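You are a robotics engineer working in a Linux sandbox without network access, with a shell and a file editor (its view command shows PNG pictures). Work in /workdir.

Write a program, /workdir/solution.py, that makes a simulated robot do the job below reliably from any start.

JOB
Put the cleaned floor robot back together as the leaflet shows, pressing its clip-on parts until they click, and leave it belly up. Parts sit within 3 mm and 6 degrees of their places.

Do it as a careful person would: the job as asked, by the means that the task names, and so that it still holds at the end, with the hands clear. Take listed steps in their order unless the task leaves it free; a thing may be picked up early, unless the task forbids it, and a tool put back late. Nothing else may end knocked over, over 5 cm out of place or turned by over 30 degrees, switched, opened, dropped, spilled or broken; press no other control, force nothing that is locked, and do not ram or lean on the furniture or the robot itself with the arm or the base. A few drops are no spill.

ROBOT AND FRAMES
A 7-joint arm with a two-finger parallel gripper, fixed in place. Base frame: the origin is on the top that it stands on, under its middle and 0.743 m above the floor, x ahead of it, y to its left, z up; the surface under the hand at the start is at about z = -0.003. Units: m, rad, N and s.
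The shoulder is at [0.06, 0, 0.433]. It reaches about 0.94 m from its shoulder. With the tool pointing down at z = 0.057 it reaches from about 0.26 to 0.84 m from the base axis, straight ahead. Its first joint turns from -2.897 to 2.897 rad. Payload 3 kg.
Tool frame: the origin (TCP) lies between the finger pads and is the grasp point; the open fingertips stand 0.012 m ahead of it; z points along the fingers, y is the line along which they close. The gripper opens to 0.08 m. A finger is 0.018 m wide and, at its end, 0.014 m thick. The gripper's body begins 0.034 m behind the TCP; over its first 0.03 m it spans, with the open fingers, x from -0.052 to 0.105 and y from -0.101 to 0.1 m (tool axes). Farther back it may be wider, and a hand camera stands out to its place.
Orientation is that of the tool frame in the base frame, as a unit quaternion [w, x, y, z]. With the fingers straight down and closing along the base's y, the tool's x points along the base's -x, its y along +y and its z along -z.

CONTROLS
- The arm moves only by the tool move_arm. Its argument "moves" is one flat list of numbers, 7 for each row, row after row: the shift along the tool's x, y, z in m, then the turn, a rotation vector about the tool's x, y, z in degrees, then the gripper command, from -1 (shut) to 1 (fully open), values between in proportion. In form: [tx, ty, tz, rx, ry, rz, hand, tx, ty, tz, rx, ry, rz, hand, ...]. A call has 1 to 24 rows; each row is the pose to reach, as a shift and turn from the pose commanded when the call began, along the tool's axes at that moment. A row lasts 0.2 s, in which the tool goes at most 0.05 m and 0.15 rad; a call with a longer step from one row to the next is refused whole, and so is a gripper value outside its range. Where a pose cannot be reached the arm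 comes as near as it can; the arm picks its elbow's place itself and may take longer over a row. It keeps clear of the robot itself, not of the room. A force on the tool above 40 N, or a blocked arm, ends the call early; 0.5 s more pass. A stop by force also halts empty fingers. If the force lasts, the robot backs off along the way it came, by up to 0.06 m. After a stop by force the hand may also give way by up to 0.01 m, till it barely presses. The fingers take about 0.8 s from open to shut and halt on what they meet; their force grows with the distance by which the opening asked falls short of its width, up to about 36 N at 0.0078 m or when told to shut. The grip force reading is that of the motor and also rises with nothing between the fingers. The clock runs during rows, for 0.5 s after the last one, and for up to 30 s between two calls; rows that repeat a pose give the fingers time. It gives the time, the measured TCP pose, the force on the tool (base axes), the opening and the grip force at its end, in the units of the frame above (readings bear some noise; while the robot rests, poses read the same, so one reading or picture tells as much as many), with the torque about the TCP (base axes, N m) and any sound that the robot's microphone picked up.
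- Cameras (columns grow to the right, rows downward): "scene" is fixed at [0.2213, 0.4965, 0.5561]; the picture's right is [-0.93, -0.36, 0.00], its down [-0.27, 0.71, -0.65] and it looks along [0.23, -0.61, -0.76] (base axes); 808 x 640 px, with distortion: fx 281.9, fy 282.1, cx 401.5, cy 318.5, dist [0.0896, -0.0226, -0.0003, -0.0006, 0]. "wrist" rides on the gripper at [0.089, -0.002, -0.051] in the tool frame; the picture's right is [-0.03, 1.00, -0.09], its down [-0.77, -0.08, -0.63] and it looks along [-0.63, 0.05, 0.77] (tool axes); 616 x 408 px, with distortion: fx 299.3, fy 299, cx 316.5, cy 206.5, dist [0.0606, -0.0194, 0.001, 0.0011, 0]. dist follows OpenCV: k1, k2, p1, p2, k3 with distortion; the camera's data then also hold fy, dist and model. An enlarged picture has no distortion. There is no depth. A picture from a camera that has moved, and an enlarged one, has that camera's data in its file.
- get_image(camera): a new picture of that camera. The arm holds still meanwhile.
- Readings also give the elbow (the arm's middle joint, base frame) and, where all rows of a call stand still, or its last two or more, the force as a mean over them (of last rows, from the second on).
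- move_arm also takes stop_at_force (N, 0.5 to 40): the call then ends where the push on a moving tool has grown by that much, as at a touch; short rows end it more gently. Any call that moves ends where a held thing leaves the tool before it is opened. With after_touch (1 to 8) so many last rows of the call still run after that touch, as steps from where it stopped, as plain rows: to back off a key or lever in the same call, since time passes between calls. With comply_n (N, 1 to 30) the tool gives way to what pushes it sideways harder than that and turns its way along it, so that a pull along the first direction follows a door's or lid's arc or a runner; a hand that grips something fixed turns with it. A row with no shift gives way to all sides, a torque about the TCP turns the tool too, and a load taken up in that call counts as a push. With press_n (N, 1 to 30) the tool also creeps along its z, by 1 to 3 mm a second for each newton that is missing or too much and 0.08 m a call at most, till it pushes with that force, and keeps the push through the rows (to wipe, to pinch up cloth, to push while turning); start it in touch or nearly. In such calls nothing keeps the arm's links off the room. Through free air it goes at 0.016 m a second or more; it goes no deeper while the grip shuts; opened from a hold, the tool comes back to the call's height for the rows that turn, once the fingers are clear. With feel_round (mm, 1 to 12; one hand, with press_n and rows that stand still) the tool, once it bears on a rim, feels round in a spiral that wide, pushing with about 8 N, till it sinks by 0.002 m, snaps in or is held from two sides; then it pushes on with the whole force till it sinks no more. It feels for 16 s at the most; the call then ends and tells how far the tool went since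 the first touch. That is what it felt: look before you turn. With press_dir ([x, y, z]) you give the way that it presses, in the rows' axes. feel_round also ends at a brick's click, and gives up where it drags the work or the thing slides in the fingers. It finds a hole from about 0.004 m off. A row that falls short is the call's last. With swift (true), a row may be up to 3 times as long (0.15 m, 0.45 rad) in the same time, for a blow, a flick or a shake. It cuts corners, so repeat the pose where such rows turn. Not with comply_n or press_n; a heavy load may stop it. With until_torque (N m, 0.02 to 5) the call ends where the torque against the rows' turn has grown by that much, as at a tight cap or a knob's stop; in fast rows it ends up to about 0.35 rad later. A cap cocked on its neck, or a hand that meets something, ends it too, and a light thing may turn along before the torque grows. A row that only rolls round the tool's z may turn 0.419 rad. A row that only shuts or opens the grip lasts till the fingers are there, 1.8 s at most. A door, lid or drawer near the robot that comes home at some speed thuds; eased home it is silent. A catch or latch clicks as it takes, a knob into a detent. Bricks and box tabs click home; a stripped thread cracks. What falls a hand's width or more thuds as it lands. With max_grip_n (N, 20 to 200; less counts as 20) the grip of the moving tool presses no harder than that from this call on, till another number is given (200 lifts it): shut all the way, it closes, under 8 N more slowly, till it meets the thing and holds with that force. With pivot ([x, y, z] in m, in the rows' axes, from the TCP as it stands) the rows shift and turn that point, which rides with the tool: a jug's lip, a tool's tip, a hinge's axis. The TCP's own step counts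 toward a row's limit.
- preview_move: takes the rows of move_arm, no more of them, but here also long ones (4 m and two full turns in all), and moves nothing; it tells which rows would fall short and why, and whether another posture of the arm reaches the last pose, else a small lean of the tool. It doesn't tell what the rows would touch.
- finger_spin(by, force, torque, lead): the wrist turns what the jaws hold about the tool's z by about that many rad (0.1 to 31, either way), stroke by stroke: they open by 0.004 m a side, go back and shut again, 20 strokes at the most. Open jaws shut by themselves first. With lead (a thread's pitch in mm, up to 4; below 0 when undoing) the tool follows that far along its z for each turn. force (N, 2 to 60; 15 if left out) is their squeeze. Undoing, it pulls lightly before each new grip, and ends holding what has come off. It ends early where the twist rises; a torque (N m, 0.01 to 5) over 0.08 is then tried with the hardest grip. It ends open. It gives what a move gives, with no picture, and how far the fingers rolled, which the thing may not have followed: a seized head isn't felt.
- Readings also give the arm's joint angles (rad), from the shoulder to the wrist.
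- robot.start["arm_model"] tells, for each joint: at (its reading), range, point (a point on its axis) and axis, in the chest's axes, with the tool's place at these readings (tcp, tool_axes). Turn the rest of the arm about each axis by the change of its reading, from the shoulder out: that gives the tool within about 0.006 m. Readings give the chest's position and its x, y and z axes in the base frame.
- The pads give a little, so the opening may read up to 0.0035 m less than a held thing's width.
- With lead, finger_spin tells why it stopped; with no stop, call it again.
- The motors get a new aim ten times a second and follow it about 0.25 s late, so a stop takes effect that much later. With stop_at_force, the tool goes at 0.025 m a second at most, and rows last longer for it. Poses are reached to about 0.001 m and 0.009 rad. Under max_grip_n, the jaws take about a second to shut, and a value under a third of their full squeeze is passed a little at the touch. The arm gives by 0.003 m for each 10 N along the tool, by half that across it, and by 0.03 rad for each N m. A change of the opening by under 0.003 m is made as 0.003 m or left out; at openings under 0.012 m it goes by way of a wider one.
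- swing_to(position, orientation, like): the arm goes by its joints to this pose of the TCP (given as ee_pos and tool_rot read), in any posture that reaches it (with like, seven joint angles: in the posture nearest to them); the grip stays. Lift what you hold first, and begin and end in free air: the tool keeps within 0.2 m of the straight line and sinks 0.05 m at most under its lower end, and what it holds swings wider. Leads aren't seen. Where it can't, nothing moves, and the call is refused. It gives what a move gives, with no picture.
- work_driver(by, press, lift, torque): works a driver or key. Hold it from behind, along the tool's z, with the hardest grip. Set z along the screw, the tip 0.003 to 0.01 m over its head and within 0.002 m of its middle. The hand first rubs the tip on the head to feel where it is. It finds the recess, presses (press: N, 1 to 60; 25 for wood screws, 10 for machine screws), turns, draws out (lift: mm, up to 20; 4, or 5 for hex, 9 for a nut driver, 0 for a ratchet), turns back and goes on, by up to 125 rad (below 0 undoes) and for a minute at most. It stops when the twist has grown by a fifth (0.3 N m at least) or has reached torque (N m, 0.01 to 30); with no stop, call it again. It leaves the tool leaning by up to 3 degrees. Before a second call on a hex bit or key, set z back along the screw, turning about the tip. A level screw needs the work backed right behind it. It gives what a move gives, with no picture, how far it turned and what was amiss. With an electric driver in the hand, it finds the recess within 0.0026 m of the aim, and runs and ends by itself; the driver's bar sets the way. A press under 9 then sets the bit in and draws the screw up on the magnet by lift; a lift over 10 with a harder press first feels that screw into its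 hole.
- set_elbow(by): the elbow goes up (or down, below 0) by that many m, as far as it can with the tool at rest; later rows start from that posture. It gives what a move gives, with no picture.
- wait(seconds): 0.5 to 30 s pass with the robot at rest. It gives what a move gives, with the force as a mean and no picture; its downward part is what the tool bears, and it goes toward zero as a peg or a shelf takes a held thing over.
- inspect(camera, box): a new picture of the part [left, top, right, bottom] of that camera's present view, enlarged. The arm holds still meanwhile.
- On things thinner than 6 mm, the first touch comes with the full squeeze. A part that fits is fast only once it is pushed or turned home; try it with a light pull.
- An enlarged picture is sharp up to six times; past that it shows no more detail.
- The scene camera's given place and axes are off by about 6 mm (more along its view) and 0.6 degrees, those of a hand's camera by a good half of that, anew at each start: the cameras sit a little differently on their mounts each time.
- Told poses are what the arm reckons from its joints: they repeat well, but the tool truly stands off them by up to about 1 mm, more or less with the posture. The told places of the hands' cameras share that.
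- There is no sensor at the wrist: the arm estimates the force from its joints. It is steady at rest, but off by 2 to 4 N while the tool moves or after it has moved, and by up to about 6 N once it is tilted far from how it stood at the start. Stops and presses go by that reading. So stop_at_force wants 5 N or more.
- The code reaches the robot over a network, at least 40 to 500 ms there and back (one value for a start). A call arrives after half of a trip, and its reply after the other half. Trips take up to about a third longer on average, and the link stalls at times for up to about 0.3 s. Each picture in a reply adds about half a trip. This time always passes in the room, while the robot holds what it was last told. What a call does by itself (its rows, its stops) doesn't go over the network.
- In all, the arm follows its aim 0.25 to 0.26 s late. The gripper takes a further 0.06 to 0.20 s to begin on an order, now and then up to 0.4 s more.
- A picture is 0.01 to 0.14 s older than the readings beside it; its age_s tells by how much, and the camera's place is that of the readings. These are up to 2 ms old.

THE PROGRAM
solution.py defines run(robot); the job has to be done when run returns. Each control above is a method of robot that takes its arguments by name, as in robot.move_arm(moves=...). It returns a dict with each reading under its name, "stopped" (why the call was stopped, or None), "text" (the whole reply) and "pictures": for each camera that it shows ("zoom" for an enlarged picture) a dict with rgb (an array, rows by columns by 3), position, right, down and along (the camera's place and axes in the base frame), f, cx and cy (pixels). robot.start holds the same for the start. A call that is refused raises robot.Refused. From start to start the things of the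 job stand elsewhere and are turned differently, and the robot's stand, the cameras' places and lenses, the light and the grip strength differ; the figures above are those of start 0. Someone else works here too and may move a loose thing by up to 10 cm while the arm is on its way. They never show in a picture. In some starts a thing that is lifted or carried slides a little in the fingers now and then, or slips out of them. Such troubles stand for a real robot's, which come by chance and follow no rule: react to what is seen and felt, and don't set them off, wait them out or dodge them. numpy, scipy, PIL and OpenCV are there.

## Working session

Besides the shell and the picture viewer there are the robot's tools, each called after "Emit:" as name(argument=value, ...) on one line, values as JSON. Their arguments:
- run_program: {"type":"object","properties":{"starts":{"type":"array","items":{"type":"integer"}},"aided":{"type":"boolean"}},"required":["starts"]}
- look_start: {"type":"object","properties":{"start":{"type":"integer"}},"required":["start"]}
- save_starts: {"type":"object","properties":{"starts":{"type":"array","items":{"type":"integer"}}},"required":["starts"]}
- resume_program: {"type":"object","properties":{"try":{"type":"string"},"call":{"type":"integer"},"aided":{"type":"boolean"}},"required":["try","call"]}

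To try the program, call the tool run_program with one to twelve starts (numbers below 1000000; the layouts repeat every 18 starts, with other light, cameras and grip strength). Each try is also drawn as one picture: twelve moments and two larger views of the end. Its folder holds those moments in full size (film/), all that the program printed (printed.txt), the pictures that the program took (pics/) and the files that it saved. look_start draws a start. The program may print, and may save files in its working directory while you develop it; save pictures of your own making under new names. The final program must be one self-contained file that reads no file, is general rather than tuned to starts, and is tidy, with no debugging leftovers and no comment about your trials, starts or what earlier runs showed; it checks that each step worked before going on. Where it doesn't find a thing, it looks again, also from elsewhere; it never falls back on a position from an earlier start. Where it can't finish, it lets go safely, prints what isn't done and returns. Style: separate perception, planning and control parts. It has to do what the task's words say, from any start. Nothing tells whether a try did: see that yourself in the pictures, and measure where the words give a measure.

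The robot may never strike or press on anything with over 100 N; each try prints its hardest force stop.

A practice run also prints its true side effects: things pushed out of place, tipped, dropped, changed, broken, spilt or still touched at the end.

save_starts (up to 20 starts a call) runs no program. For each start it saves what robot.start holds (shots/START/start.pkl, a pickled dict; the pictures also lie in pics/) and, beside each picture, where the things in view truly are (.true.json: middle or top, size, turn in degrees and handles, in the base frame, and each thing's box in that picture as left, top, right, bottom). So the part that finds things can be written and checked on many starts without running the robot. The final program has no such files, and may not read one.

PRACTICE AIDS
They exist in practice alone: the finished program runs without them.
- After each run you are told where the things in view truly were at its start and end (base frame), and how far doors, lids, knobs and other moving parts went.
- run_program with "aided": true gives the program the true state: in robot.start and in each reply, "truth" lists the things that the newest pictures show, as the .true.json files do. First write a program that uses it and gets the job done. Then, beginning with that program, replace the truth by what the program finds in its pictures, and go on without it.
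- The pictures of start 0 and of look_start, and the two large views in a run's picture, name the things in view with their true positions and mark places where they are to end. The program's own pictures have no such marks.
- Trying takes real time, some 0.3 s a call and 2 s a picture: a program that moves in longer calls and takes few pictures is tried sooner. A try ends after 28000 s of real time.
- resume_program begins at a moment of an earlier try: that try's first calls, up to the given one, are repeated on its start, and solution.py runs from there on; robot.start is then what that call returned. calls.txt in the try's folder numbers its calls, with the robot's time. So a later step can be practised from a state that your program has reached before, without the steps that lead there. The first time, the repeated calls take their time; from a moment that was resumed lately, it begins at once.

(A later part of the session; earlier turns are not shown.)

Emit:
run_program(starts=[218,219,220,221,222,223,224,225])

```text
start 218: the program ran to its end; ended at 880 s after 554 calls; force stops 0; side effects: none; picture: runs/051_start218/film.png
truly, at the start (base frame, m): floor robot body middle [0.42, -0.026, 0.036], turned -130.0 degrees; battery pack middle [0.156, -0.173, 0.017], turned 173.0 degrees; brush roller middle [0.619, 0.234, 0.014], turned -40.0 degrees; dust box middle [0.588, 0.428, 0.019], turned -107.0 degrees; mesh screen middle [0.343, -0.242, 0.008], turned 157.0 degrees; pleated filter middle [0.136, -0.349, 0.007], turned -6.0 degrees; battery cover middle [0.04, -0.258, 0.006], turned -11.0 degrees; brush guard middle [0.764, 0.128, 0.009], turned -33.0 degrees; axle clip middle [0.651, 0.386, 0.0], turned -155.0 degrees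; wheel module middle [0.52, 0.16, 0.03], turned -152.0 degrees; side brush middle [0.454, 0.261, 0.007], turned 11.0 degrees; axle clip middle [0.387, 0.364, 0.0], turned 176.0 degrees; wheel module middle [0.267, -0.168, 0.03], turned 56.0 degrees; side brush middle [0.219, -0.244, 0.007], turned -161.0 degrees; ball caster middle [0.604, 0.331, 0.015], turned 112.0 degrees; mop plate middle [0.34, -0.441, 0.005], turned -60.0 degrees
truly, at the end (base frame, m): floor robot body middle [0.421, -0.026, 0.036], turned -130.0 degrees; brush roller middle [0.429, -0.034, 0.052], turned -130.0 degrees; dust box middle [0.48, -0.076, 0.049], turned -131.0 degrees; pleated filter middle [0.479, -0.076, 0.073], turned 49.0 degrees; battery cover middle [0.371, 0.017, 0.066], turned -130.0 degrees; brush guard middle [0.429, -0.033, 0.07], turned -130.0 degrees; axle clip middle [0.486, 0.034, 0.065], turned -130.0 degrees; wheel module middle [0.507, 0.057, 0.052], turned -130.0 degrees; side brush middle [0.409, 0.125, 0.071], turned 110.0 degrees; axle clip middle [0.373, -0.1, 0.065], turned -130.0 degrees; wheel module middle [0.352, -0.124, 0.051], turned 50.0 degrees; side brush middle [0.291, -0.042, 0.071], turned -11.0 degrees; ball caster middle [0.33, 0.052, 0.066], turned -131.0 degrees; mop plate middle [0.513, -0.105, 0.069], turned 50.0 degrees; service mat middle [0.414, -0.016, -0.002], turned -127.0 degrees; leaflet middle [0.665, -0.189, 0.124], turned -125.0 degrees
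All parts are home.

start 219: the program ran to its end; ended at 919 s after 563 calls; force stops 0; side effects: none; picture: runs/051_start219/film.png
truly, at the start (base frame, m): floor robot body middle [0.452, 0.403, 0.04], turned 141.0 degrees; battery pack middle [0.274, 0.632, 0.022], turned 177.0 degrees; brush roller middle [0.71, 0.235, 0.019], turned 14.0 degrees; dust box middle [0.829, 0.344, 0.026], turned -43.0 degrees; mesh screen middle [0.203, 0.469, 0.013], turned -39.0 degrees; pleated filter middle [0.036, 0.564, 0.012], turned 92.0 degrees; battery cover middle [0.09, 0.692, 0.01], turned 4.0 degrees; brush guard middle [0.668, 0.092, 0.015], turned -70.0 degrees; axle clip middle [0.823, 0.275, 0.013], turned 89.0 degrees; wheel module middle [0.621, 0.322, 0.035], turned -26.0 degrees; side brush middle [0.704, 0.403, 0.012], turned -60.0 degrees; axle clip middle [0.855, 0.19, 0.005], turned 132.0 degrees; wheel module middle [0.287, 0.503, 0.035], turned 140.0 degrees; side brush middle [0.209, 0.551, 0.012], turned -24.0 degrees; ball caster middle [0.679, 0.334, 0.02], turned -3.0 degrees; mop plate middle [0.062, 0.423, 0.01], turned -39.0 degrees
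truly, at the end (base frame, m): floor robot body middle [0.454, 0.404, 0.04], turned 141.0 degrees; brush roller middle [0.447, 0.395, 0.057], turned 141.0 degrees; dust box middle [0.405, 0.344, 0.054], turned 141.0 degrees; pleated filter middle [0.405, 0.344, 0.078], turned -39.0 degrees; battery cover middle [0.495, 0.455, 0.071], turned -39.0 degrees; brush guard middle [0.447, 0.395, 0.074], turned -39.0 degrees; axle clip middle [0.514, 0.34, 0.07], turned -39.0 degrees; wheel module middle [0.538, 0.321, 0.057], turned -39.0 degrees; side brush middle [0.585, 0.423, 0.076], turned 141.0 degrees; axle clip middle [0.379, 0.45, 0.07], turned 141.0 degrees; wheel module middle [0.355, 0.469, 0.057], turned 141.0 degrees; side brush middle [0.446, 0.547, 0.076], turned 21.0 degrees; ball caster middle [0.528, 0.496, 0.07], turned -54.0 degrees; mop plate middle [0.378, 0.31, 0.074], turned 141.0 degrees; service mat middle [0.442, 0.416, 0.003], turned 150.0 degrees
All parts are home.

start 220: the program ran to its end; ended at 1280 s after 637 calls; force stops 0; side effects: none; picture: runs/051_start220/film.png
truly, at the start (base frame, m): floor robot body middle [0.48, 0.014, 0.042], turned -132.0 degrees; battery pack middle [0.235, -0.089, 0.023], turned 41.0 degrees; brush roller middle [0.824, 0.273, 0.02], turned -127.0 degrees; dust box middle [0.631, 0.422, 0.027], turned 8.0 degrees; mesh screen middle [0.378, -0.193, 0.013], turned -138.0 degrees; pleated filter middle [0.22, -0.321, 0.012], turned -43.0 degrees; battery cover middle [0.097, -0.224, 0.011], turned -25.0 degrees; brush guard middle [0.85, 0.08, 0.013], turned 123.0 degrees; axle clip middle [0.651, 0.222, 0.013], turned -80.0 degrees; wheel module middle [0.607, 0.168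, 0.037], turned 22.0 degrees; side brush middle [0.547, 0.313, 0.012], turned 33.0 degrees; axle clip middle [0.745, 0.367, 0.013], turned -69.0 degrees; wheel module middle [0.338, -0.127, 0.037], turned -144.0 degrees; side brush middle [0.269, -0.18, 0.012], turned 116.0 degrees; ball caster middle [0.455, 0.355, 0.012], turned 34.0 degrees; mop plate middle [0.358, -0.335, 0.012], turned 60.0 degrees
truly, at the end (base frame, m): floor robot body middle [0.481, 0.014, 0.042], turned -132.0 degrees; brush roller middle [0.49, 0.006, 0.059], turned -132.0 degrees; dust box middle [0.542, -0.041, 0.057], turned 48.0 degrees; pleated filter middle [0.541, -0.041, 0.082], turned 48.0 degrees; battery cover middle [0.43, 0.061, 0.074], turned -132.0 degrees; brush guard middle [0.49, 0.006, 0.078], turned -132.0 degrees; axle clip middle [0.553, 0.074, 0.073], turned -133.0 degrees; wheel module middle [0.575, 0.099, 0.059], turned 48.0 degrees; side brush middle [0.474, 0.174, 0.08], turned 108.0 degrees; axle clip middle [0.428, -0.063, 0.073], turned -133.0 degrees; wheel module middle [0.405, -0.087, 0.059], turned 48.0 degrees; side brush middle [0.329, 0.015, 0.08], turned 108.0 degrees; ball caster middle [0.388, 0.099, 0.074], turned -49.0 degrees; mop plate middle [0.576, -0.073, 0.078], turned -132.0 degrees; service mat middle [0.48, 0.014, 0.003], turned -132.0 degrees; leaflet middle [0.709, -0.182, 0.128], turned -134.0 degrees
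dust box: it slipped out of the fingers
All parts are home.

start 221: the program ran to its end; ended at 822 s after 523 calls; force stops 0; side effects: none; picture: runs/051_start221/film.png
truly, at the start (base frame, m): floor robot body middle [0.369, 0.126, 0.039], turned -79.0 degrees; battery pack middle [0.475, -0.33, 0.017], turned 93.0 degrees; brush roller middle [0.352, 0.453, 0.017], turned -84.0 degrees; dust box middle [0.189, 0.501, 0.024], turned 70.0 degrees; mesh screen middle [0.453, -0.082, 0.011], turned 90.0 degrees; pleated filter middle [0.34, -0.334, 0.008], turned -7.0 degrees; battery cover middle [0.281, -0.249, 0.009], turned 99.0 degrees; brush guard middle [0.485, 0.522, 0.013], turned -143.0 degrees; axle clip middle [0.246, 0.441, 0.011], turned 24.0 degrees; wheel module middle [0.312, 0.326, 0.034], turned 70.0 degrees; side brush middle [0.195, 0.359, 0.01], turned 36.0 degrees; axle clip middle [0.055, 0.355, 0.003], turned 8.0 degrees; wheel module middle [0.352, -0.069, 0.034], turned 103.0 degrees; side brush middle [0.358, -0.143, 0.01], turned 120.0 degrees; ball caster middle [0.256, 0.599, 0.01], turned 80.0 degrees; mop plate middle [0.532, -0.157, 0.01], turned 95.0 degrees
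truly, at the end (base frame, m): floor robot body middle [0.369, 0.126, 0.039], turned -79.0 degrees; brush roller middle [0.381, 0.129, 0.056], turned -79.0 degrees; dust box middle [0.447, 0.14, 0.053], turned 101.0 degrees; pleated filter middle [0.446, 0.14, 0.077], turned 101.0 degrees; battery cover middle [0.303, 0.113, 0.07], turned 101.0 degrees; brush guard middle [0.381, 0.128, 0.073], turned 101.0 degrees; axle clip middle [0.364, 0.215, 0.069], turned 101.0 degrees; wheel module middle [0.358, 0.246, 0.055], turned 101.0 degrees; side brush middle [0.242, 0.212, 0.075], turned 161.0 degrees; axle clip middle [0.398, 0.04, 0.069], turned -79.0 degrees; wheel module middle [0.404, 0.009, 0.055], turned -79.0 degrees; side brush middle [0.299, 0.012, 0.075], turned 41.0 degrees; ball caster middle [0.25, 0.103, 0.069], turned 154.0 degrees; mop plate middle [0.491, 0.149, 0.073], turned 101.0 degrees; service mat middle [0.354, 0.126, 0.001], turned -84.0 degrees; leaflet middle [0.657, 0.222, 0.127], turned -85.0 degrees
All parts are home.

start 222: the program ran to its end; ended at 790 s after 501 calls; force stops 0; side effects: none; picture: runs/051_start222/film.png
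truly, at the start (base frame, m): floor robot body middle [0.364, 0.072, 0.038], turned -94.0 degrees; battery pack middle [0.235, -0.134, 0.019], turned 81.0 degrees; brush roller middle [0.484, 0.506, 0.015], turned 78.0 degrees; dust box middle [0.265, 0.493, 0.023], turned -134.0 degrees; mesh screen middle [0.427, -0.153, 0.009], turned 83.0 degrees; pleated filter middle [0.39, -0.304, 0.008], turned -66.0 degrees; battery cover middle [0.191, -0.352, 0.007], turned -131.0 degrees; brush guard middle [0.597, 0.42, 0.008], turned -97.0 degrees; axle clip middle [0.363, 0.558, 0.001], turned -138.0 degrees; wheel module middle [0.368, 0.257, 0.032], turned 92.0 degrees; side brush middle [0.329, 0.327, 0.008], turned -50.0 degrees; axle clip middle [0.354, 0.486, 0.009], turned -51.0 degrees; wheel module middle [0.34, -0.131, 0.032], turned 85.0 degrees; side brush middle [0.322, -0.212, 0.008], turned 119.0 degrees; ball caster middle [0.329, 0.413, 0.016], turned -122.0 degrees; mop plate middle [0.498, -0.239, 0.008], turned -90.0 degrees
truly, at the end (base frame, m): floor robot body middle [0.365, 0.073, 0.038], turned -94.0 degrees; brush roller middle [0.376, 0.071, 0.054], turned -94.0 degrees; dust box middle [0.444, 0.067, 0.052], turned -94.0 degrees; pleated filter middle [0.443, 0.068, 0.076], turned 86.0 degrees; battery cover middle [0.297, 0.077, 0.069], turned -94.0 degrees; brush guard middle [0.376, 0.072, 0.073], turned -94.0 degrees; axle clip middle [0.383, 0.162, 0.068], turned -94.0 degrees; wheel module middle [0.368, -0.05, 0.055], turned -94.0 degrees; side brush middle [0.262, 0.191, 0.074], turned 145.0 degrees; axle clip middle [0.37, -0.018, 0.068], turned -94.0 degrees; wheel module middle [0.385, 0.194, 0.054], turned 86.0 degrees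; side brush middle [0.267, -0.02, 0.074], turned 26.0 degrees; ball caster middle [0.242, 0.081, 0.069], turned -37.0 degrees; mop plate middle [0.49, 0.064, 0.072], turned -94.0 degrees; service mat middle [0.364, 0.072, -0.001], turned -94.0 degrees; leaflet middle [0.671, 0.092, 0.125], turned -96.0 degrees
All parts are home.

start 223: the program ran to its end; ended at 3843 s after 1286 calls; force stops 0; side effects: none; picture: runs/051_start223/film.png
truly, at the start (base frame, m): floor robot body middle [0.403, 0.101, 0.037], turned -96.0 degrees; battery pack middle [0.22, -0.105, 0.018], turned -126.0 degrees; brush roller middle [0.538, 0.516, 0.015], turned -81.0 degrees; dust box middle [0.335, 0.496, 0.022], turned -157.0 degrees; mesh screen middle [0.422, -0.119, 0.009], turned 51.0 degrees; pleated filter middle [0.363, -0.259, 0.008], turned -12.0 degrees; battery cover middle [0.189, -0.284, 0.007], turned 19.0 degrees; brush guard middle [0.639, 0.437, 0.011], turned 118.0 degrees; axle clip middle [0.337, 0.557, 0.009], turned 35.0 degrees; wheel module middle [0.44, 0.296, 0.032], turned -112.0 degrees; side brush middle [0.316, 0.362, 0.008], turned -172.0 degrees; axle clip middle [0.466, 0.593, 0.001], turned 1.0 degrees; wheel module middle [0.341, -0.097, 0.032], turned 87.0 degrees; side brush middle [0.314, -0.184, 0.008], turned -49.0 degrees; ball caster middle [0.436, 0.36, 0.016], turned 44.0 degrees; mop plate middle [0.468, -0.267, 0.008], turned -83.0 degrees
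truly, at the end (base frame, m): floor robot body middle [0.403, 0.101, 0.037], turned -96.0 degrees; brush roller middle [0.415, 0.1, 0.054], turned -96.0 degrees; dust box middle [0.336, 0.496, 0.022], turned -157.0 degrees; mesh screen middle [0.422, -0.119, 0.009], turned 51.0 degrees; pleated filter middle [0.363, -0.259, 0.008], turned -12.0 degrees; battery cover middle [0.337, 0.108, 0.068], turned -96.0 degrees; brush guard middle [0.415, 0.1, 0.072], turned 84.0 degrees; axle clip middle [0.424, 0.188, 0.067], turned 83.0 degrees; wheel module middle [0.44, 0.296, 0.032], turned -112.0 degrees; side brush middle [0.316, 0.362, 0.008], turned -172.0 degrees; axle clip middle [0.405, 0.011, 0.067], turned 84.0 degrees; wheel module middle [0.402, -0.021, 0.054], turned 84.0 degrees; side brush middle [0.314, -0.184, 0.008], turned -49.0 degrees; ball caster middle [0.436, 0.36, 0.016], turned 44.0 degrees; mop plate middle [0.468, -0.267, 0.008], turned -83.0 degrees; service mat middle [0.392, 0.109, -0.001], turned -103.0 degrees
wheel module: it slipped out of the fingers
Stopped: the wheel module is nowhere to be seen.
Not fitted: wheel module, dust box, mesh screen, pleated filter, mop plate, side brush, ball caster

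start 224: the program ran to its end; ended at 840 s after 500 calls; force stops 0; side effects: none; picture: runs/051_start224/film.png
truly, at the start (base frame, m): floor robot body middle [0.38, 0.065, 0.043], turned -87.0 degrees; battery pack middle [0.236, -0.21, 0.024], turned -132.0 degrees; brush roller middle [0.431, 0.41, 0.021], turned -95.0 degrees; dust box middle [0.381, 0.564, 0.025], turned -155.0 degrees; mesh screen middle [0.422, -0.184, 0.014], turned 76.0 degrees; pleated filter middle [0.377, -0.371, 0.014], turned 152.0 degrees; battery cover middle [0.228, -0.332, 0.013], turned -132.0 degrees; brush guard middle [0.563, 0.441, 0.017], turned -125.0 degrees; axle clip middle [0.275, 0.455, 0.014], turned 62.0 degrees; wheel module middle [0.367, 0.267, 0.038], turned 116.0 degrees; side brush middle [0.258, 0.324, 0.013], turned -146.0 degrees; axle clip middle [0.264, 0.404, 0.014], turned 111.0 degrees; wheel module middle [0.338, -0.13, 0.038], turned 77.0 degrees; side brush middle [0.32, -0.218, 0.013], turned 144.0 degrees; ball caster middle [0.147, 0.356, 0.013], turned -103.0 degrees; mop plate middle [0.506, -0.246, 0.013], turned 103.0 degrees
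truly, at the end (base frame, m): floor robot body middle [0.38, 0.065, 0.043], turned -87.0 degrees; brush roller middle [0.392, 0.066, 0.061], turned -87.0 degrees; dust box middle [0.462, 0.07, 0.058], turned -87.0 degrees; pleated filter middle [0.463, 0.069, 0.083], turned -87.0 degrees; battery cover middle [0.311, 0.061, 0.075], turned -87.0 degrees; brush guard middle [0.392, 0.066, 0.079], turned -87.0 degrees; axle clip middle [0.387, 0.158, 0.074], turned 93.0 degrees; wheel module middle [0.385, 0.191, 0.061], turned 93.0 degrees; side brush middle [0.281, 0.173, 0.081], turned 33.0 degrees; axle clip middle [0.397, -0.027, 0.074], turned -88.0 degrees; wheel module middle [0.399, -0.06, 0.06], turned 93.0 degrees; side brush middle [0.293, -0.042, 0.081], turned 33.0 degrees; ball caster middle [0.254, 0.058, 0.075], turned 8.0 degrees; mop plate middle [0.508, 0.072, 0.079], turned 93.0 degrees; service mat middle [0.368, 0.077, 0.004], turned -95.0 degrees; leaflet middle [0.692, 0.083, 0.13], turned -93.0 degrees
All parts are home.

start 225: the program ran to its end; ended at 1069 s after 578 calls; force stops 0; side effects: none; picture: runs/051_start225/film.png
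truly, at the start (base frame, m): floor robot body middle [0.375, -0.304, 0.04], turned -180.0 degrees; battery pack middle [0.138, -0.204, 0.022], turned 18.0 degrees; brush roller middle [0.713, -0.298, 0.019], turned -175.0 degrees; dust box middle [0.846, -0.195, 0.022], turned -108.0 degrees; mesh screen middle [0.163, -0.388, 0.012], turned 8.0 degrees; pleated filter middle [0.025, -0.402, 0.012], turned 8.0 degrees; battery cover middle [0.099, -0.287, 0.011], turned -166.0 degrees; brush guard middle [0.744, -0.414, 0.015], turned -13.0 degrees; axle clip middle [0.633, -0.03, 0.005], turned 63.0 degrees; wheel module middle [0.578, -0.253, 0.035], turned -7.0 degrees; side brush middle [0.608, -0.149, 0.011], turned 22.0 degrees; axle clip middle [0.696, -0.168, 0.012], turned 172.0 degrees; wheel module middle [0.199, -0.308, 0.035], turned 10.0 degrees; side brush middle [-0.046, -0.264, 0.011], turned 139.0 degrees; ball caster middle [0.632, -0.221, 0.019], turned 171.0 degrees; mop plate middle [0.038, -0.455, 0.011], turned -172.0 degrees
truly, at the end (base frame, m): floor robot body middle [0.376, -0.305, 0.04], turned -180.0 degrees; brush roller middle [0.377, -0.316, 0.057], turned -180.0 degrees; dust box middle [0.376, -0.383, 0.054], turned -180.0 degrees; pleated filter middle [0.376, -0.383, 0.078], turned -180.0 degrees; battery cover middle [0.375, -0.239, 0.071], turned -180.0 degrees; brush guard middle [0.376, -0.316, 0.075], turned -180.0 degrees; axle clip middle [0.288, -0.317, 0.07], turned 0.0 degrees; wheel module middle [0.495, -0.316, 0.056], turned 0.0 degrees; side brush middle [0.483, -0.196, 0.076], turned 60.0 degrees; axle clip middle [0.464, -0.316, 0.07], turned -180.0 degrees; wheel module middle [0.256, -0.317, 0.057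], turned 0.0 degrees; side brush middle [0.278, -0.216, 0.076], turned -60.0 degrees; ball caster middle [0.375, -0.185, 0.07], turned -141.0 degrees; mop plate middle [0.377, -0.428, 0.074], turned 0.0 degrees; service mat middle [0.389, -0.3, 0.003], turned -175.0 degrees; leaflet middle [0.43, -0.62, 0.129], turned 180.0 degrees
All parts are home.
```

```bash
cd /workdir; cat src/g_job.py
```

```text
# ======================================================================================
# The job: looking around
# ======================================================================================

class Scout:
    """Takes the camera to where it sees things, and keeps the world up to date."""
    SURE, LIKELY, CONFIRMED, WORTH_A_LOOK = 0.85, 0.72, 0.66, 0.5

    def __init__(self, hand, camera):
        self.hand, self.camera = hand, camera
        self.arm, self.planner, self.world = hand.arm, hand.planner, hand.world
        self.veers = cycle((0, 1.5, 0.7, -1.5))

    def face(self, points, *how):
        """Takes the camera to a viewpoint of these points. False if there is none."""
        for stance in islice(self.planner.viewpoints(np.atleast_2d(points), *how), 4):
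            with suppress(Trouble):
                self.hand.travel(stance)
                self.arm.set_jaws(FULL_OPENING)
                return True
        return False

    def survey(self):
        world = self.world
        self.arm.move(shifted(self.arm.goal, 0.08 * EZ), 0.045)
        views = self.locate_body()
        self.locate_leaflet(views)
        self.calibrate()
        with suppress(Trouble):
            self.feel_deck()
        views += self.search(LEAFLET_ORDER)
        outlines = [world.footprint(part.kind.shape, part.pose) for part in world.parts]
        world.bench = cv2.convexHull(np.vstack(outlines + [world.footprint(BODY_HULL, world.body)]))
        chart = Chart(views, world.body, (0.75, 0.5), 4 * MM, world.tall() + world.hull())
        world.heaps = [heap for heap in find_heaps(chart)
                       if -0.25 < cv2.pointPolygonTest(world.bench, heap.pose[:2, 3].tolist(), True) < -0.02]
        log("surveyed", len(world.parts), len(world.heaps))  # DEV

    def locate_body(self):
        for azimuth in (0, -0.9, 0.9, -1.8, 1.8):
            middle = rotation(EZ * azimuth) @ (0.48, 0, 0)
            if self.face(middle, 0.62):
                views = self.camera.panorama()
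                fit = find_body(views, middle)
                log("body", fit.support, fit.in_sight, fit.scale)  # DEV
                if fit.support > 0.7:
                    self.world.body, self.world.scale = fit.pose, fit.scale
                    return views
        raise Trouble("the robot's body is nowhere to be seen")

    def locate_leaflet(self, views):
        world = self.world
        for aside in (0, -250, 250):
            target = world.in_body(aside, 280, 120)[:3, 3]
            if self.face(target, 0.52, yaw_of(world.body) + np.pi / 2 - self.planner.bearing(target), (0.5, 0.25, 0)):
                views = views + self.camera.panorama()
                sureness, pose = find_leaflet(views, world)
                log("leaflet", sureness, inverse(world.body) @ pose)  # DEV
                world.leaflet = [solid.placed(pose) for solid in LEAFLET.solids if sureness > 0.55]
                if sureness > 0.9:
                    return

    def calibrate(self):
        """Fits the body, the kit's scale and the camera's mount to views from far and near."""
        world, views = self.world, []
        deck = world.in_body(0, 0, DECK)
        edges = transform(world.body, BODY.samples[::10, :3] * world.scale)
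        for aside, veer, slant, away in ((0, 0, 0, 0.46), (0.12, 0, 0, 0.3), (-0.12, 0, 0, 0.3), (0, -1.5, 0.4, 0.19),
                                         (0, 0, 0.2, 0.19), (0, 1.5, 0.4, 0.19), (0, 3, 0.6, 0.19)):
            if self.face(transform(deck, (aside, 0, 0)), away, veer, (slant, 0.2, 0)):
                views += self.camera.picture_of(edges)
        fit = fit_shape(BODY, views, world.body, world.scale, (0.02, 0.02, 0.01, 0.003, 0.003, 0.1),
                        (12, 8, 5, 3, 2, 1.2, 0.8), scale_slack=0.03, calibrate=True)
        log("calibrated", fit.support, fit.scale, self.camera.mount, fit.pose, len(views))  # DEV
        if fit.support < 0.7:
            raise Trouble("the body does not look as it should")
        world.body, world.scale = fit.pose, fit.scale

    def feel_deck(self):
        """Touches the deck, which tells better than pictures how high it is and how far back the camera sits."""
        tool = self.planner.choose_touch(self.arm.joints)
        if tool is not None:
            rise = self.hand.touch(backed_off(tool, 0.005), tool, 0.0, self.hand.GENTLE)[2, 3] - tool[2, 3]
            log("deck rise", rise * 1e3, inverse(self.world.body) @ tool, self.arm.joints)  # DEV
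            if abs(rise) < 0.005:
                self.camera.shift_mount(-rise * EZ)
                self.world.body = shifted(self.world.body, rise * EZ)

    def search(self, kinds, near=None):
        """Looks for the missing parts of these kinds in widening rounds about a point, or else about the
        body's two sides. Doubtful sightings get a closer look. Returns the views taken from above."""
        world, seen, veer = self.world, [], next(self.veers)
        tumbled = bool(world.tumbled.intersection(kinds))
        spots = self.planner.spots_to_search(tumbled)
        middles = [world.in_body(x, -40, 0)[:3, 3] for x in (330, -330)] if near is None else [near]
        for radius in (0.22, 1) if near is None else (0.1, 0.25, 2):
            doubtful = []
            while any(map(world.lacks, kinds)):
                wanted = spots[cdist(spots[:, :2], np.array(middles)[:, :2]).min(1) < radius]
                if not len(wanted):
                    break
                target = wanted[np.exp(-(cdist(wanted, wanted) / 0.15) ** 2).sum(1).argmax()]
                views = self.camera.panorama() if self.face(target, 0.4, veer, (0, 0.25, 0.5)) else []
                spots = spots[~covered(spots, target, 0.18 if tumbled else 0.25, views, world.tall() + world.hull())]
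                for height in (-3, DECK + 6)[:1 + tumbled] if views else ():
                    ground = frame((*target[:2], world.in_body(0, 0, height)[2, 3]))
                    doubtful += self.spot(kinds, Chart(views, ground, (0.3, 0.3), screens=world.tall() + world.hull()))
                seen += views
            self.follow_up(doubtful)
        return seen

    def spot(self, kinds, chart):
        """Notes the missing parts that a chart clearly shows, and returns the doubtful sightings."""
        def may_lie(kind, pose):
            return chart.ground[2, 3] < world.ground_under(pose) + 0.02 and world.has_room(kind, pose)

        world, doubtful = self.world, []
        for kind in sorted(filter(world.lacks, kinds), key=lambda kind: kind is DUST_BOX):
            lies = lies_of(kind, world.scale) if kind in world.tumbled else [UPRIGHT]
            for sureness, pose in sightings(kind, chart, world.scale, may_lie, lies):
                if sureness > self.SURE and kind not in world.tumbled and world.has_room(kind, pose):
                    log("spotted", kind.name, sureness, off(kind, pose))  # DEV
                    world.parts.append(Part(kind, pose))
                elif sureness > self.WORTH_A_LOOK:
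                    doubtful.append((sureness, Part(kind, pose)))
                if not world.lacks(kind):
                    break
        return doubtful

    def follow_up(self, doubtful):
        """Examines the best few sightings of every kind that is still missing."""
        world, tried = self.world, []
        for _, part in sorted(doubtful, key=lambda sighting: -sighting[0]):
            core = world.core_of(part.kind, part.pose)
            same = [np.linalg.norm(core - other) for kind, other in tried if kind is part.kind]
            if world.lacks(part.kind) and len(same) < 4 and min(same, default=1) > 0.04 and world.has_room(part.kind, part.pose):
                log("doubtful", part.kind.name, _, off(part.kind, part.pose))  # DEV
                tried.append((part.kind, core))
                world.parts.append(part)
                self.examine(part)

    def look_at(self, points, *how):
        """Close views of these points, or none if the camera cannot get to see them."""
        return self.camera.picture_of(points, 30) if self.face(points, 0.22, *how) else []

    def examine(self, part):
        """Measures a loose part from close by, and from all round if it may have tumbled or one look
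        leaves doubt. Returns the views. Forgets the part if it is not there."""
        world, kind, tumbled = self.world, part.kind, part.kind in self.world.tumbled
        corners, screens = world.corners_of(kind.shape, part.pose), world.around(part)
        views = self.look_at(corners, 0, (0, 0.25, 0.5)) if tumbled else self.look_at(corners)
        if views:
            ground = frame((*world.core_of(kind, part.pose)[:2], world.foot_of(kind, part.pose)))
            chart = Chart(views, ground, (0.13, 0.13), 1.5 * MM, screens)
            fit = fit_upright(kind, chart, part.pose, world)
            if tumbled or self.WORTH_A_LOOK < merit(kind, fit, views) < self.LIKELY:
                views = sum((self.look_at(corners, veer, (0.65, 0.4, 0.2)) for veer in (-1.6, 0, 1.6, 3.1)), views)
                if tumbled:
                    fit = fit_tumbled(kind, chart, views, part.pose, world.scale, lambda *where: world.has_room(*where, part))
                else:
                    fit = fit_resting(kind, views, fit.pose, world, screens)
            log("examined", kind.name, merit(kind, fit, views), fit.support, fit.in_sight, off(kind, fit.pose), show=fit)  # DEV
            if merit(kind, fit, views) > self.CONFIRMED:
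                backwards = kind is ROLLER and chevron_side(fit.pose, world.scale, chart.views) < 0
                part.pose = fit.pose @ frame(yaw=np.pi * backwards)
                return views
        world.parts.remove(part)
        return None

    def confirm(self, part, earlier):
        """Checks that a part is still where it was in earlier views, and refines its pose."""
        world, kind = self.world, part.kind
        screens = world.around(part)
        views = self.camera.picture_of(world.corners_of(kind.shape, part.pose))
        fit = fit_resting(kind, earlier + views, part.pose, world, screens)
        now = judge(kind.shape, views, fit.pose, world.scale, screens)
        log("confirm", fit.support, now.support, now.in_sight, off(kind, fit.pose), show=fit)  # DEV
        if now.matches and now.support < 0.55:
            raise Trouble("it has moved")
        part.pose = fit.pose

    def measure_hold(self, views=None):
        """Measures how the load lies in the fingers."""
        hand, shape = self.hand, self.hand.load.kind.shape
        views = views or self.camera.picture_of(self.world.corners_of(shape, self.arm.pose @ hand.held), 25)
        hand.check_grip()
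        tool = self.camera.tool_pose(views[-1])
        fit = fit_held(hand.load.kind, views, tool, hand.held, self.world.scale, self.world.around(hand.load))
        log("in hand", fit.support, fit.in_sight, inverse(tool) @ fit.pose @ inverse(hand.held), off(hand.load.kind, fit.pose), show=fit)  # DEV
        if fit.support < max(0.55, 0.88 - 0.1 * len(hand.load.mishaps)):
            self.arm.follow([self.arm.goal])
            hand.check_grip()
            raise Trouble("it lies askew in the fingers")
        hand.held = inverse(tool) @ fit.pose

    def sight(self, seat):
        """Measures the load and the body in the same pictures."""
        world, hand, shape = self.world, self.hand, self.hand.load.kind.shape
        rim = world.in_seat(seat, DECK)
        corners = np.vstack([world.corners_of(shape, pose) for pose in (self.arm.pose @ hand.held, rim)])
        views = self.camera.picture_of(corners, 90)
        self.measure_hold(views)
        screens = world.kit(hand.load) + world.solids_of(shape, self.arm.pose @ hand.held)
        fit = fit_shape(BODY, views, world.body, world.scale, UNMOVED, (3, 1.5, 0.8), screens, pivot=rim)
        log("body", fit.support, fit.in_sight, inverse(world.body) @ fit.pose, len(views), show=fit)  # DEV
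        if fit.support < 0.65:
            raise Trouble("the body has moved")
        world.move_body(fit.pose)

    def shows_home(self, part, seat):
        """Whether a part that lies low enough is in its seat. Only a shallow seat leaves doubt, and needs a look."""
        world, kind = self.world, part.kind
        if kind.entry - kind.home > 10:
            return True
        home = world.in_seat(seat, kind.home)
        views = self.look_at(world.corners_of(kind.shape, home), 0, (0, 0.25))
        fit = fit_level(kind, views, home, world.scale, world.around(part))
        log("home", fit.support, fit.in_sight, inverse(home) @ fit.pose, show=fit)  # DEV
        return not fit.matches or (fit.support > 0.7 and distance(fit.pose, home) < 0.003)

    def relocate_body(self):
        """Measures the body anew from above, wherever it may have been pushed."""
        world, views = self.world, []
        edges = transform(world.body, BODY.samples[::10, :3] * world.scale)
        for aside in (-70, 70):
            if self.face(world.in_body(aside, 0, DECK)[:3, 3], 0.36, 0, (0, 0.25)):
                views += self.camera.picture_of(edges, 40)
        guesses = Chart(views, world.body, (0.3, 0.3)).candidates(BODY, world.scale, (-0.6, 0.6), 2)
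        seated = world.kit(*(part for part in world.parts if not part.seat))
        fits = [fit_shape(BODY, views, guess, world.scale, (0.02, 0.02, *UNMOVED[2:5], 0.1), (6, 4, 2, 1),
                          [solid.placed(guess @ inverse(world.body)) for solid in seated]) for guess in [world.body] + guesses]
        fit = max(fits, key=lambda fit: fit.support)
        log("relocated", fit.support, inverse(world.body) @ fit.pose, show=fit)  # DEV
        if fit.support > 0.65:
            world.move_body(fit.pose)
        return views

    def review(self):
        """Looks the body over, and forgets every part whose seat is in plain view and does not show it."""
        world, views = self.world, self.relocate_body()
        for part in list(world.parts):
            fit = judge(part.kind.shape, views, part.pose, world.scale, world.hull() + world.kit(part), 2.5)
            log("review", part.kind.name, fit.support, fit.in_sight, off(part.kind, part.pose))  # DEV
            if fit.in_sight > 0.6 and fit.support * paint_match(part.kind, part.pose, world.scale, views) < 0.35:
                world.parts.remove(part)


# ======================================================================================
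# The job: assembly
# ======================================================================================

class Job:
    ATTEMPTS = 14

    def __init__(self, robot):
        self.world, self.arm = World(), Arm(robot)
        self.camera = Camera(robot, self.arm)
        self.planner = Planner(robot.start, self.world, self.camera.in_tool)
        self.hand = Hand(self.arm, self.planner)
        self.scout = Scout(self.hand, self.camera)
        self.lost_at = self.stuck = None

    def find(self, kind):
        """A loose part of a kind, freshly measured, with the views of it."""
        for _ in range(4):
            if self.world.lacks(kind):
                self.scout.search([kind], self.lost_at)
            if self.world.lacks(kind):
                self.world.tumbled.add(kind)
            for part in self.world.loose(kind)[:1]:
                self.lost_at = part.pose[:3, 3]
                views = self.scout.examine(part)
                if views:
                    return part, views
        raise Lost(f"the {kind.name} is nowhere to be seen")

    def pick(self, part, grasp, views):
        tool = part.pose @ grasp.entry
        part.mishaps.append(grasp)
        log("grasp", part.kind.name, grasp.cost, grasp.crowding, grasp.seats, grasp.width, grasp.opening)  # DEV
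        self.hand.travel(self.planner.stance(backed_off(tool, self.planner.APPROACH), tool))
        self.scout.confirm(part, views)
        self.hand.take(part, grasp)
        self.scout.measure_hold()

    def resting_place(self, part, grasp, away_from):
        """A pose on the bench, on a bare spot if there is one, from which a part is easy to take."""
        half = np.abs(self.world.corners_of(part.kind.shape, np.eye(4))[:, :2]).max(0) + 0.006
        views, spare = [], None
        for pose in self.planner.free_places(part, away_from):
            bare = is_bare(views, pose, half)
            if (bare or (bare is None and len(views) < 5)) and self.planner.allows_regrasp(part, grasp, pose):
                spare = pose if spare is None else spare
                if bare is None and self.scout.face(pose[:3, 3], 0.36, 0, (0, 0.25)):
                    views.append(self.camera.shoot((0, 0, *self.camera.size)))
                if is_bare(views, pose, half):
                    return pose
        if spare is None:
            part.mishaps.append(grasp)
            raise Trouble("there is no place to take it anew")
        return spare

    def shift(self, part, grasp, views, away_from=None):
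        """Moves a part to a handier place."""
        if grasp is None:
            raise Trouble("no grasp reaches it")
        place = self.resting_place(part, grasp, away_from)
        log("rest", place)  # DEV
        self.pick(part, grasp, views)
        self.hand.set_down(place @ grasp.rest)
        part.mishaps.clear()

    def goes_in(self, part, seat):
        """Brings the held part over a seat and lowers it. If it does not go in, lifts it again."""
        world, hand, arm, kind, held = self.world, self.hand, self.arm, part.kind, self.hand.held
        hand.travel(self.planner.stance(*(hand.tool_for(world.in_seat(seat, z)) for z in (kind.entry + HOVER, kind.home))))
        self.scout.sight(seat)
        if angle_between(held, hand.held) > 0.1:
            return False
        entered, smoothly = hand.lower_into(seat)
        if entered and (kind.spins or not smoothly):
            self.scout.measure_hold()
            if kind.spins:
                hand.twist_to(seat)
            entered = world.seat_under(kind, arm.pose @ hand.held) is not None
        if not entered:
            arm.move(shifted(arm.goal, HOVER * MM * EZ), 0.01)
        return entered

    def insert(self, part):
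        """Brings the held part into its seat and presses it home."""
        world, hand, arm, latched = self.world, self.hand, self.arm, self.arm.latched
        for _ in range(3):
            seat = self.planner.choose_seat(part, inverse(hand.held))
            if seat is None:
                raise Trouble("its seat is out of reach in this grasp")
            if self.goes_in(part, seat):
                part.pose = world.in_seat(seat, world.height_of(arm.pose @ hand.held))
                log("release at", world.height_of(part.pose), arm.latched - latched)  # DEV
                hand.release(0.03)
                return self.settle(part, seat, latched)
        raise Trouble("it does not go in")

    def settle(self, part, seat, latched):
        """Pushes a part in its seat till it has clicked or, if it is not the clip-on sort, lies at the bottom.
        `latched` is the count of clicks before it went in."""
        kind, hand, heights = part.kind, self.hand, [np.inf] * 3
        forces = [hand.FIRM] + [hand.HARD] * 5 if kind.clicks else [hand.GENTLE] + [hand.FIRM] * 2
        while self.arm.latched <= latched:
            if not kind.clicks and -3.5 < heights[-1] < 2.5 and self.scout.shows_home(part, seat):
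                break
            if not forces or heights[-1] > heights[-3] - 1:
                self.stuck = part
                raise Trouble("it does not go home")
            heights.append(hand.push(part, seat, forces.pop(0)) - kind.home)
        part.pose, part.seat = self.world.in_seat(seat, kind.home), seat
        log("SEATED", kind.name, self.arm.latched - latched, off(kind, part.pose))  # DEV

    def advance(self, kind):
        """One step toward seating a part of a kind: clears the way, fetches it or puts it in."""
        part, views = self.find(kind)
        seat = self.world.seat_under(kind, part.pose)
        if seat and part is not self.stuck:
            part.pose = self.world.in_seat(seat, self.world.height_of(part.pose))
            return self.settle(part, seat, self.arm.latched)
        self.stuck = None
        grasp = self.planner.choose_grasp(part, part.pose)
        for other in self.planner.neighbours(part, grasp) if grasp else ():
            self.scout.examine(other)
            grasp = self.planner.choose_grasp(part, part.pose)
        blocker = self.planner.blocker(part, grasp)
        tightness = (grasp.crowding + 0.2) * (1 + 0.3 * len(part.mishaps) ** 2) if grasp else np.inf
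        if blocker:
            views = self.scout.examine(blocker)
            if views:
                self.shift(blocker, self.planner.choose_grasp(blocker, blocker.pose), views, part)
        elif tightness > 1.5 * (1 + part.drags) and (drag := self.planner.choose_drag(part)):
            self.hand.drag(part, *drag)
        elif grasp and grasp.seats:
            self.pick(part, grasp, views)
            self.insert(part)
        else:
            self.shift(part, grasp, views)

    def recover(self, trouble):
        """Puts back what is still held, gets clear and checks where the body is."""
        hand, arm = self.hand, self.arm
        if hand.load and not isinstance(trouble, Dropped):
            with suppress(Trouble):
                hand.set_down(hand.load.pose)
        if hand.load:
            self.world.parts.remove(hand.load)
            self.world.tumbled.add(hand.load.kind)
            self.lost_at = arm.pose[:3, 3]
        with suppress(Trouble):
            hand.release(0.03)
            self.scout.relocate_body()

    def assemble(self):
        for kind in LEAFLET_ORDER:
            attempts = 0
            while self.world.free_seats(kind):
                checkpoint(self)  # DEV
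                attempts += 1
                if attempts > self.ATTEMPTS * len(kind.seats):
                    raise Lost(f"the {kind.name} cannot be fitted")
                try:
                    self.advance(kind)
                except (Trouble, self.arm.robot.Refused) as trouble:
                    log("TROUBLE", kind.name, trouble)  # DEV
                    print(f"{kind.name}: {trouble}")
                    self.recover(trouble)

    def run(self):
        try:
            self.scout.survey()
            self.assemble()
            self.scout.review()
            self.assemble()
        except (Lost, Trouble, self.arm.robot.Refused) as trouble:
            log("GAVE UP", trouble)  # DEV
            print(f"Stopped: {trouble}.")
            with suppress(Trouble, self.arm.robot.Refused):
                self.hand.release(0.1)
        missing = [kind.name for kind in LEAFLET_ORDER if self.world.free_seats(kind)]
        print("Not fitted: " + ", ".join(missing) if missing else "All parts are home.")


def run(robot):
    Job(robot).run()
```

View /workdir/runs/051_start223/film.png

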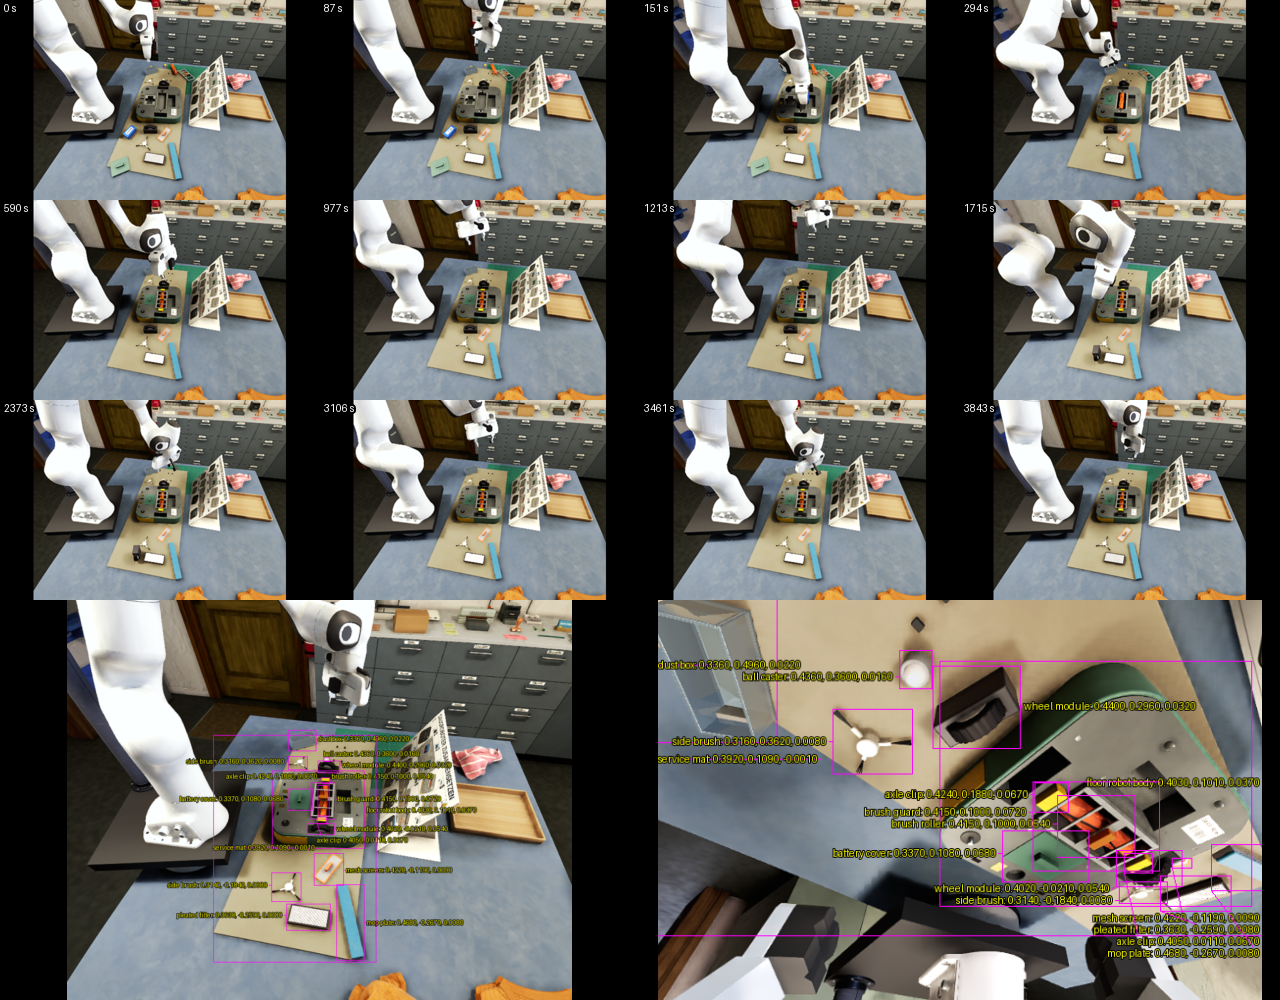

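```bash
cd /workdir && cat build.py dev/devlog.py dev/aid.py; ls runs/051_start223/pics | wc -l; ls runs/051_start223/pics | tail -4
```

```text
import sys,glob,re
src=''.join(open(f).read() for f in sorted(glob.glob('/workdir/src/[a-z]_*.py')))
if len(sys.argv)>1:
    src+='\n\n'+'\n'.join(open(f'/workdir/dev/{n}.py').read() for n in sys.argv[1:] if '/' not in n)
    src+='\nRESUME=%r\n'%next(('/workdir/'+n for n in sys.argv[1:] if '/' in n),None)
else:
    src=''.join(l for l in src.splitlines(True) if not l.rstrip().endswith('# DEV'))
compile(src,'solution.py','exec');open('/workdir/solution.py','w').write(src);print(len(src.splitlines()),'lines')
# ---- development only ----
import time as _time, pickle as _pickle, os as _os, traceback as _tb
_LOG = open('log.txt', 'w'); _N = [0, 0.0, 0]; _T0 = _time.time()
def _fmt(v):
    if isinstance(v, np.ndarray) and v.shape == (4, 4):
        return '<%.1f %.1f %.1f|%.1f %.1f %.1f>' % (*v[:3, 3] * 1e3, *np.degrees(rotation_vector(v[:3, :3])))
    if isinstance(v, np.ndarray): return '[' + ' '.join('%.3g' % x for x in v.ravel()) + ']'
    if isinstance(v, (float, np.floating)): return '%.4g' % v if abs(v) >= 10 else '%.3g' % v
    return str(v)
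def log(*a, show=None):
    tag = ''
    if show is not None and show.matches:
        _N[2] += 1; tag = ' #%d' % _N[2]; ims = []
        for m in show.matches:
            im = (255 * (m.view.rgb[:, :, ::-1] / 255.) ** .7).astype(np.uint8).copy()
            for p, k in zip(m.view.project(m.points)[0], m.pull(0, .3e-3)[1]):
                cv2.circle(im, tuple(int(v) for v in np.round(p * 16)), 18, (0, 255, 0) if k > .5 else (0, 0, 255), -1, cv2.LINE_AA, 4)
            ims.append(im)
        h = max(i.shape[0] for i in ims)
        cv2.imwrite('fit%03d.jpg' % _N[2], np.hstack([np.pad(i, ((0, h - i.shape[0]), (0, 4), (0, 0))) for i in ims[-4:]]), [cv2.IMWRITE_JPEG_QUALITY, 80])
    print('%d %.0f:' % (_N[0], _N[1]), *map(_fmt, a), tag, file=_LOG, flush=True)
class _Spy:
    def __init__(s, r): s.r = r; s.start = r.start; s.Refused = r.Refused; s.known = []; s.job = None; _SPY.append(s); _note(s, r.start.get('truth'))
    def __getattr__(s, n):
        def call(**k):
            rep = getattr(s.r, n)(**k); _N[0] += 1; _N[1] = rep.get('time_s', _N[1]); _note(s, rep.get('truth')); s.last = rep
            known = ('time_s', 'ee_pos', 'tool_rot', 'contact_force', 'moment', 'width', 'grasp_force', 'joint', 'elbow', 'chest', 'truth', 'mean force', 'stops so far')
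            extra = [l for l in rep['text'].split('\n') if not l.startswith(known)]
            if extra and n != 'inspect': log('  >', ' | '.join(extra).replace('the force on the tool changed by as much as was asked', 'touch').split('; the commanded')[0][:200])
            return rep
        return call
_SPY = []
def off(kind, pose):
    T = _SPY[0].known; s = T[0]['size'][0] / .301 if T else 1
    P = [true_pose(t, s) for t in T if t['name'] == kind.name]
    if not P: return '-'
    p = min(P, key=lambda p: distance(p, pose)); d = (inverse(p) @ pose)[:3, 3] * 1e3
    return '{%.1f %.1f %.1f|%.0f t%.0f}' % (*d, np.degrees(wrap(yaw_of(pose) - yaw_of(p), 2 * np.pi if kind is ROLLER else kind.period)), np.degrees(tilt_of(pose)))
def _note(spy, truth):
    for t in truth or []:
        same = [u for u in spy.known if u['name'] == t['name']]
        if 'centre' not in t or (t['name'] not in KINDS and t['name'] != 'floor robot body'): continue
        seen = [u['centre'] for u in truth if u['name'] == t['name'] and u is not t]
        dist = lambda u: np.linalg.norm(np.subtract(u['centre'], t['centre'])) + (u['centre'] in seen)
        u = min(same, key=dist, default=None); n = len(KINDS[t['name']].seats) if t['name'] in KINDS else 1
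        if u is None or (len(same) < n and dist(u) > .12): spy.known.append(dict(t)); continue
        job = getattr(spy, 'job', None); held = job and job.hand.load and job.hand.load.kind.name == t['name']
        if dist(u) > .0025 and not held: log('  ~ moved', t['name'], np.subtract(t['centre'], u['centre']) * 1e3, t['yaw'] - u['yaw'], 't%s' % t.get('tilt'))
        u.update(centre=t['centre'], yaw=t['yaw'], tilt=t.get('tilt', 0))
def checkpoint(job):
    w = job.world; job.arm.robot.job = job; pack = lambda L: [(s.pose, s.half, s.cylinder) for s in L]
    st = dict(body=w.body, scale=w.scale, parts=[(p.kind.name, p.pose, p.seat) for p in w.parts], leaflet=pack(w.leaflet), heaps=pack(w.heaps), bench=w.bench, lost=job.lost_at, tumbled=[k.name for k in w.tumbled],
              mount=job.camera.mount, goal=job.arm.goal, opening=job.arm.opening, start={k: v for k, v in job.arm.robot.start.items() if k != 'pictures'}, wrist=job.camera.lens, n=_N[0], known=job.arm.robot.known)
    st['wrist'] = dict(st['wrist'], rgb=np.zeros(st['wrist']['rgb'].shape[:2] + (0,)))
    _pickle.dump(st, open('ck%d.pkl' % _N[0], 'wb')); log('---- checkpoint')
def _resume(robot, path):
    st = _pickle.load(open(path, 'rb')); now = robot.start; robot.start = dict(st['start'], pictures=dict(wrist=st['wrist'])); job = Job(robot); job.arm._read(dict(now, stopped=None)); _N[0] = st['n']
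    w = job.world; w.body, w.scale, w.bench, job.lost_at, robot.known = st['body'], st['scale'], st['bench'], st['lost'], st['known']
    w.parts = [Part(KINDS[n], p, s) for n, p, s in st['parts']]; w.leaflet, w.heaps = ([Solid(*c) for c in st[k]] for k in ('leaflet', 'heaps'))
    job.camera.mount[:] = st['mount']; job.arm.goal, job.arm.opening = st['goal'], st['opening']
    w.tumbled = {KINDS[n] for n in st.get('tumbled', ())}
    job.scout.survey = lambda: None; job.run()
_run = run
def run(robot):
    try: _resume(_Spy(robot), RESUME) if RESUME else _run(_Spy(robot))
    except Exception: log(' | '.join(l.strip() for l in _tb.format_exc().splitlines() if l.startswith('  File') or not l.startswith(' ')).replace('File "solution.py", line',''))
    log('real time', _time.time() - _T0, 'cpu', _time.process_time())
KINDS = {k.name: k for k in LEAFLET_ORDER}
HEIGHT = {"battery pack":38,"battery cover":15,"brush roller":32,"axle clip":18,"brush guard":23,"wheel module":66,"dust box":46,"mesh screen":18,"pleated filter":17,"mop plate":16,"side brush":16,"ball caster":32.4}
def true_pose(t, s):
    k = KINDS[t['name']]; yaw = np.radians(t['yaw']) + (np.pi/2 if k in (CLIP, WHEEL) else 0)
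    return frame(t['centre'], yaw=yaw) @ frame(np.array([-11.6 if k is SIDE_BRUSH else 0, 0, -HEIGHT[k.name]/2])*MM*s)
def true_world(T, w=None):
    w = w or World(); b = T[0]; w.scale = b['size'][0]/.301
    w.body = frame((*b['centre'][:2], b['foot_top_z'][0]), yaw=np.radians(b['yaw']))
    w.parts = [Part(KINDS[t['name']], true_pose(t, w.scale)) for t in T if t['name'] in KINDS]
    return w
1358
997_zoom.json
997_zoom.png
999_zoom.json
999_zoom.png
```

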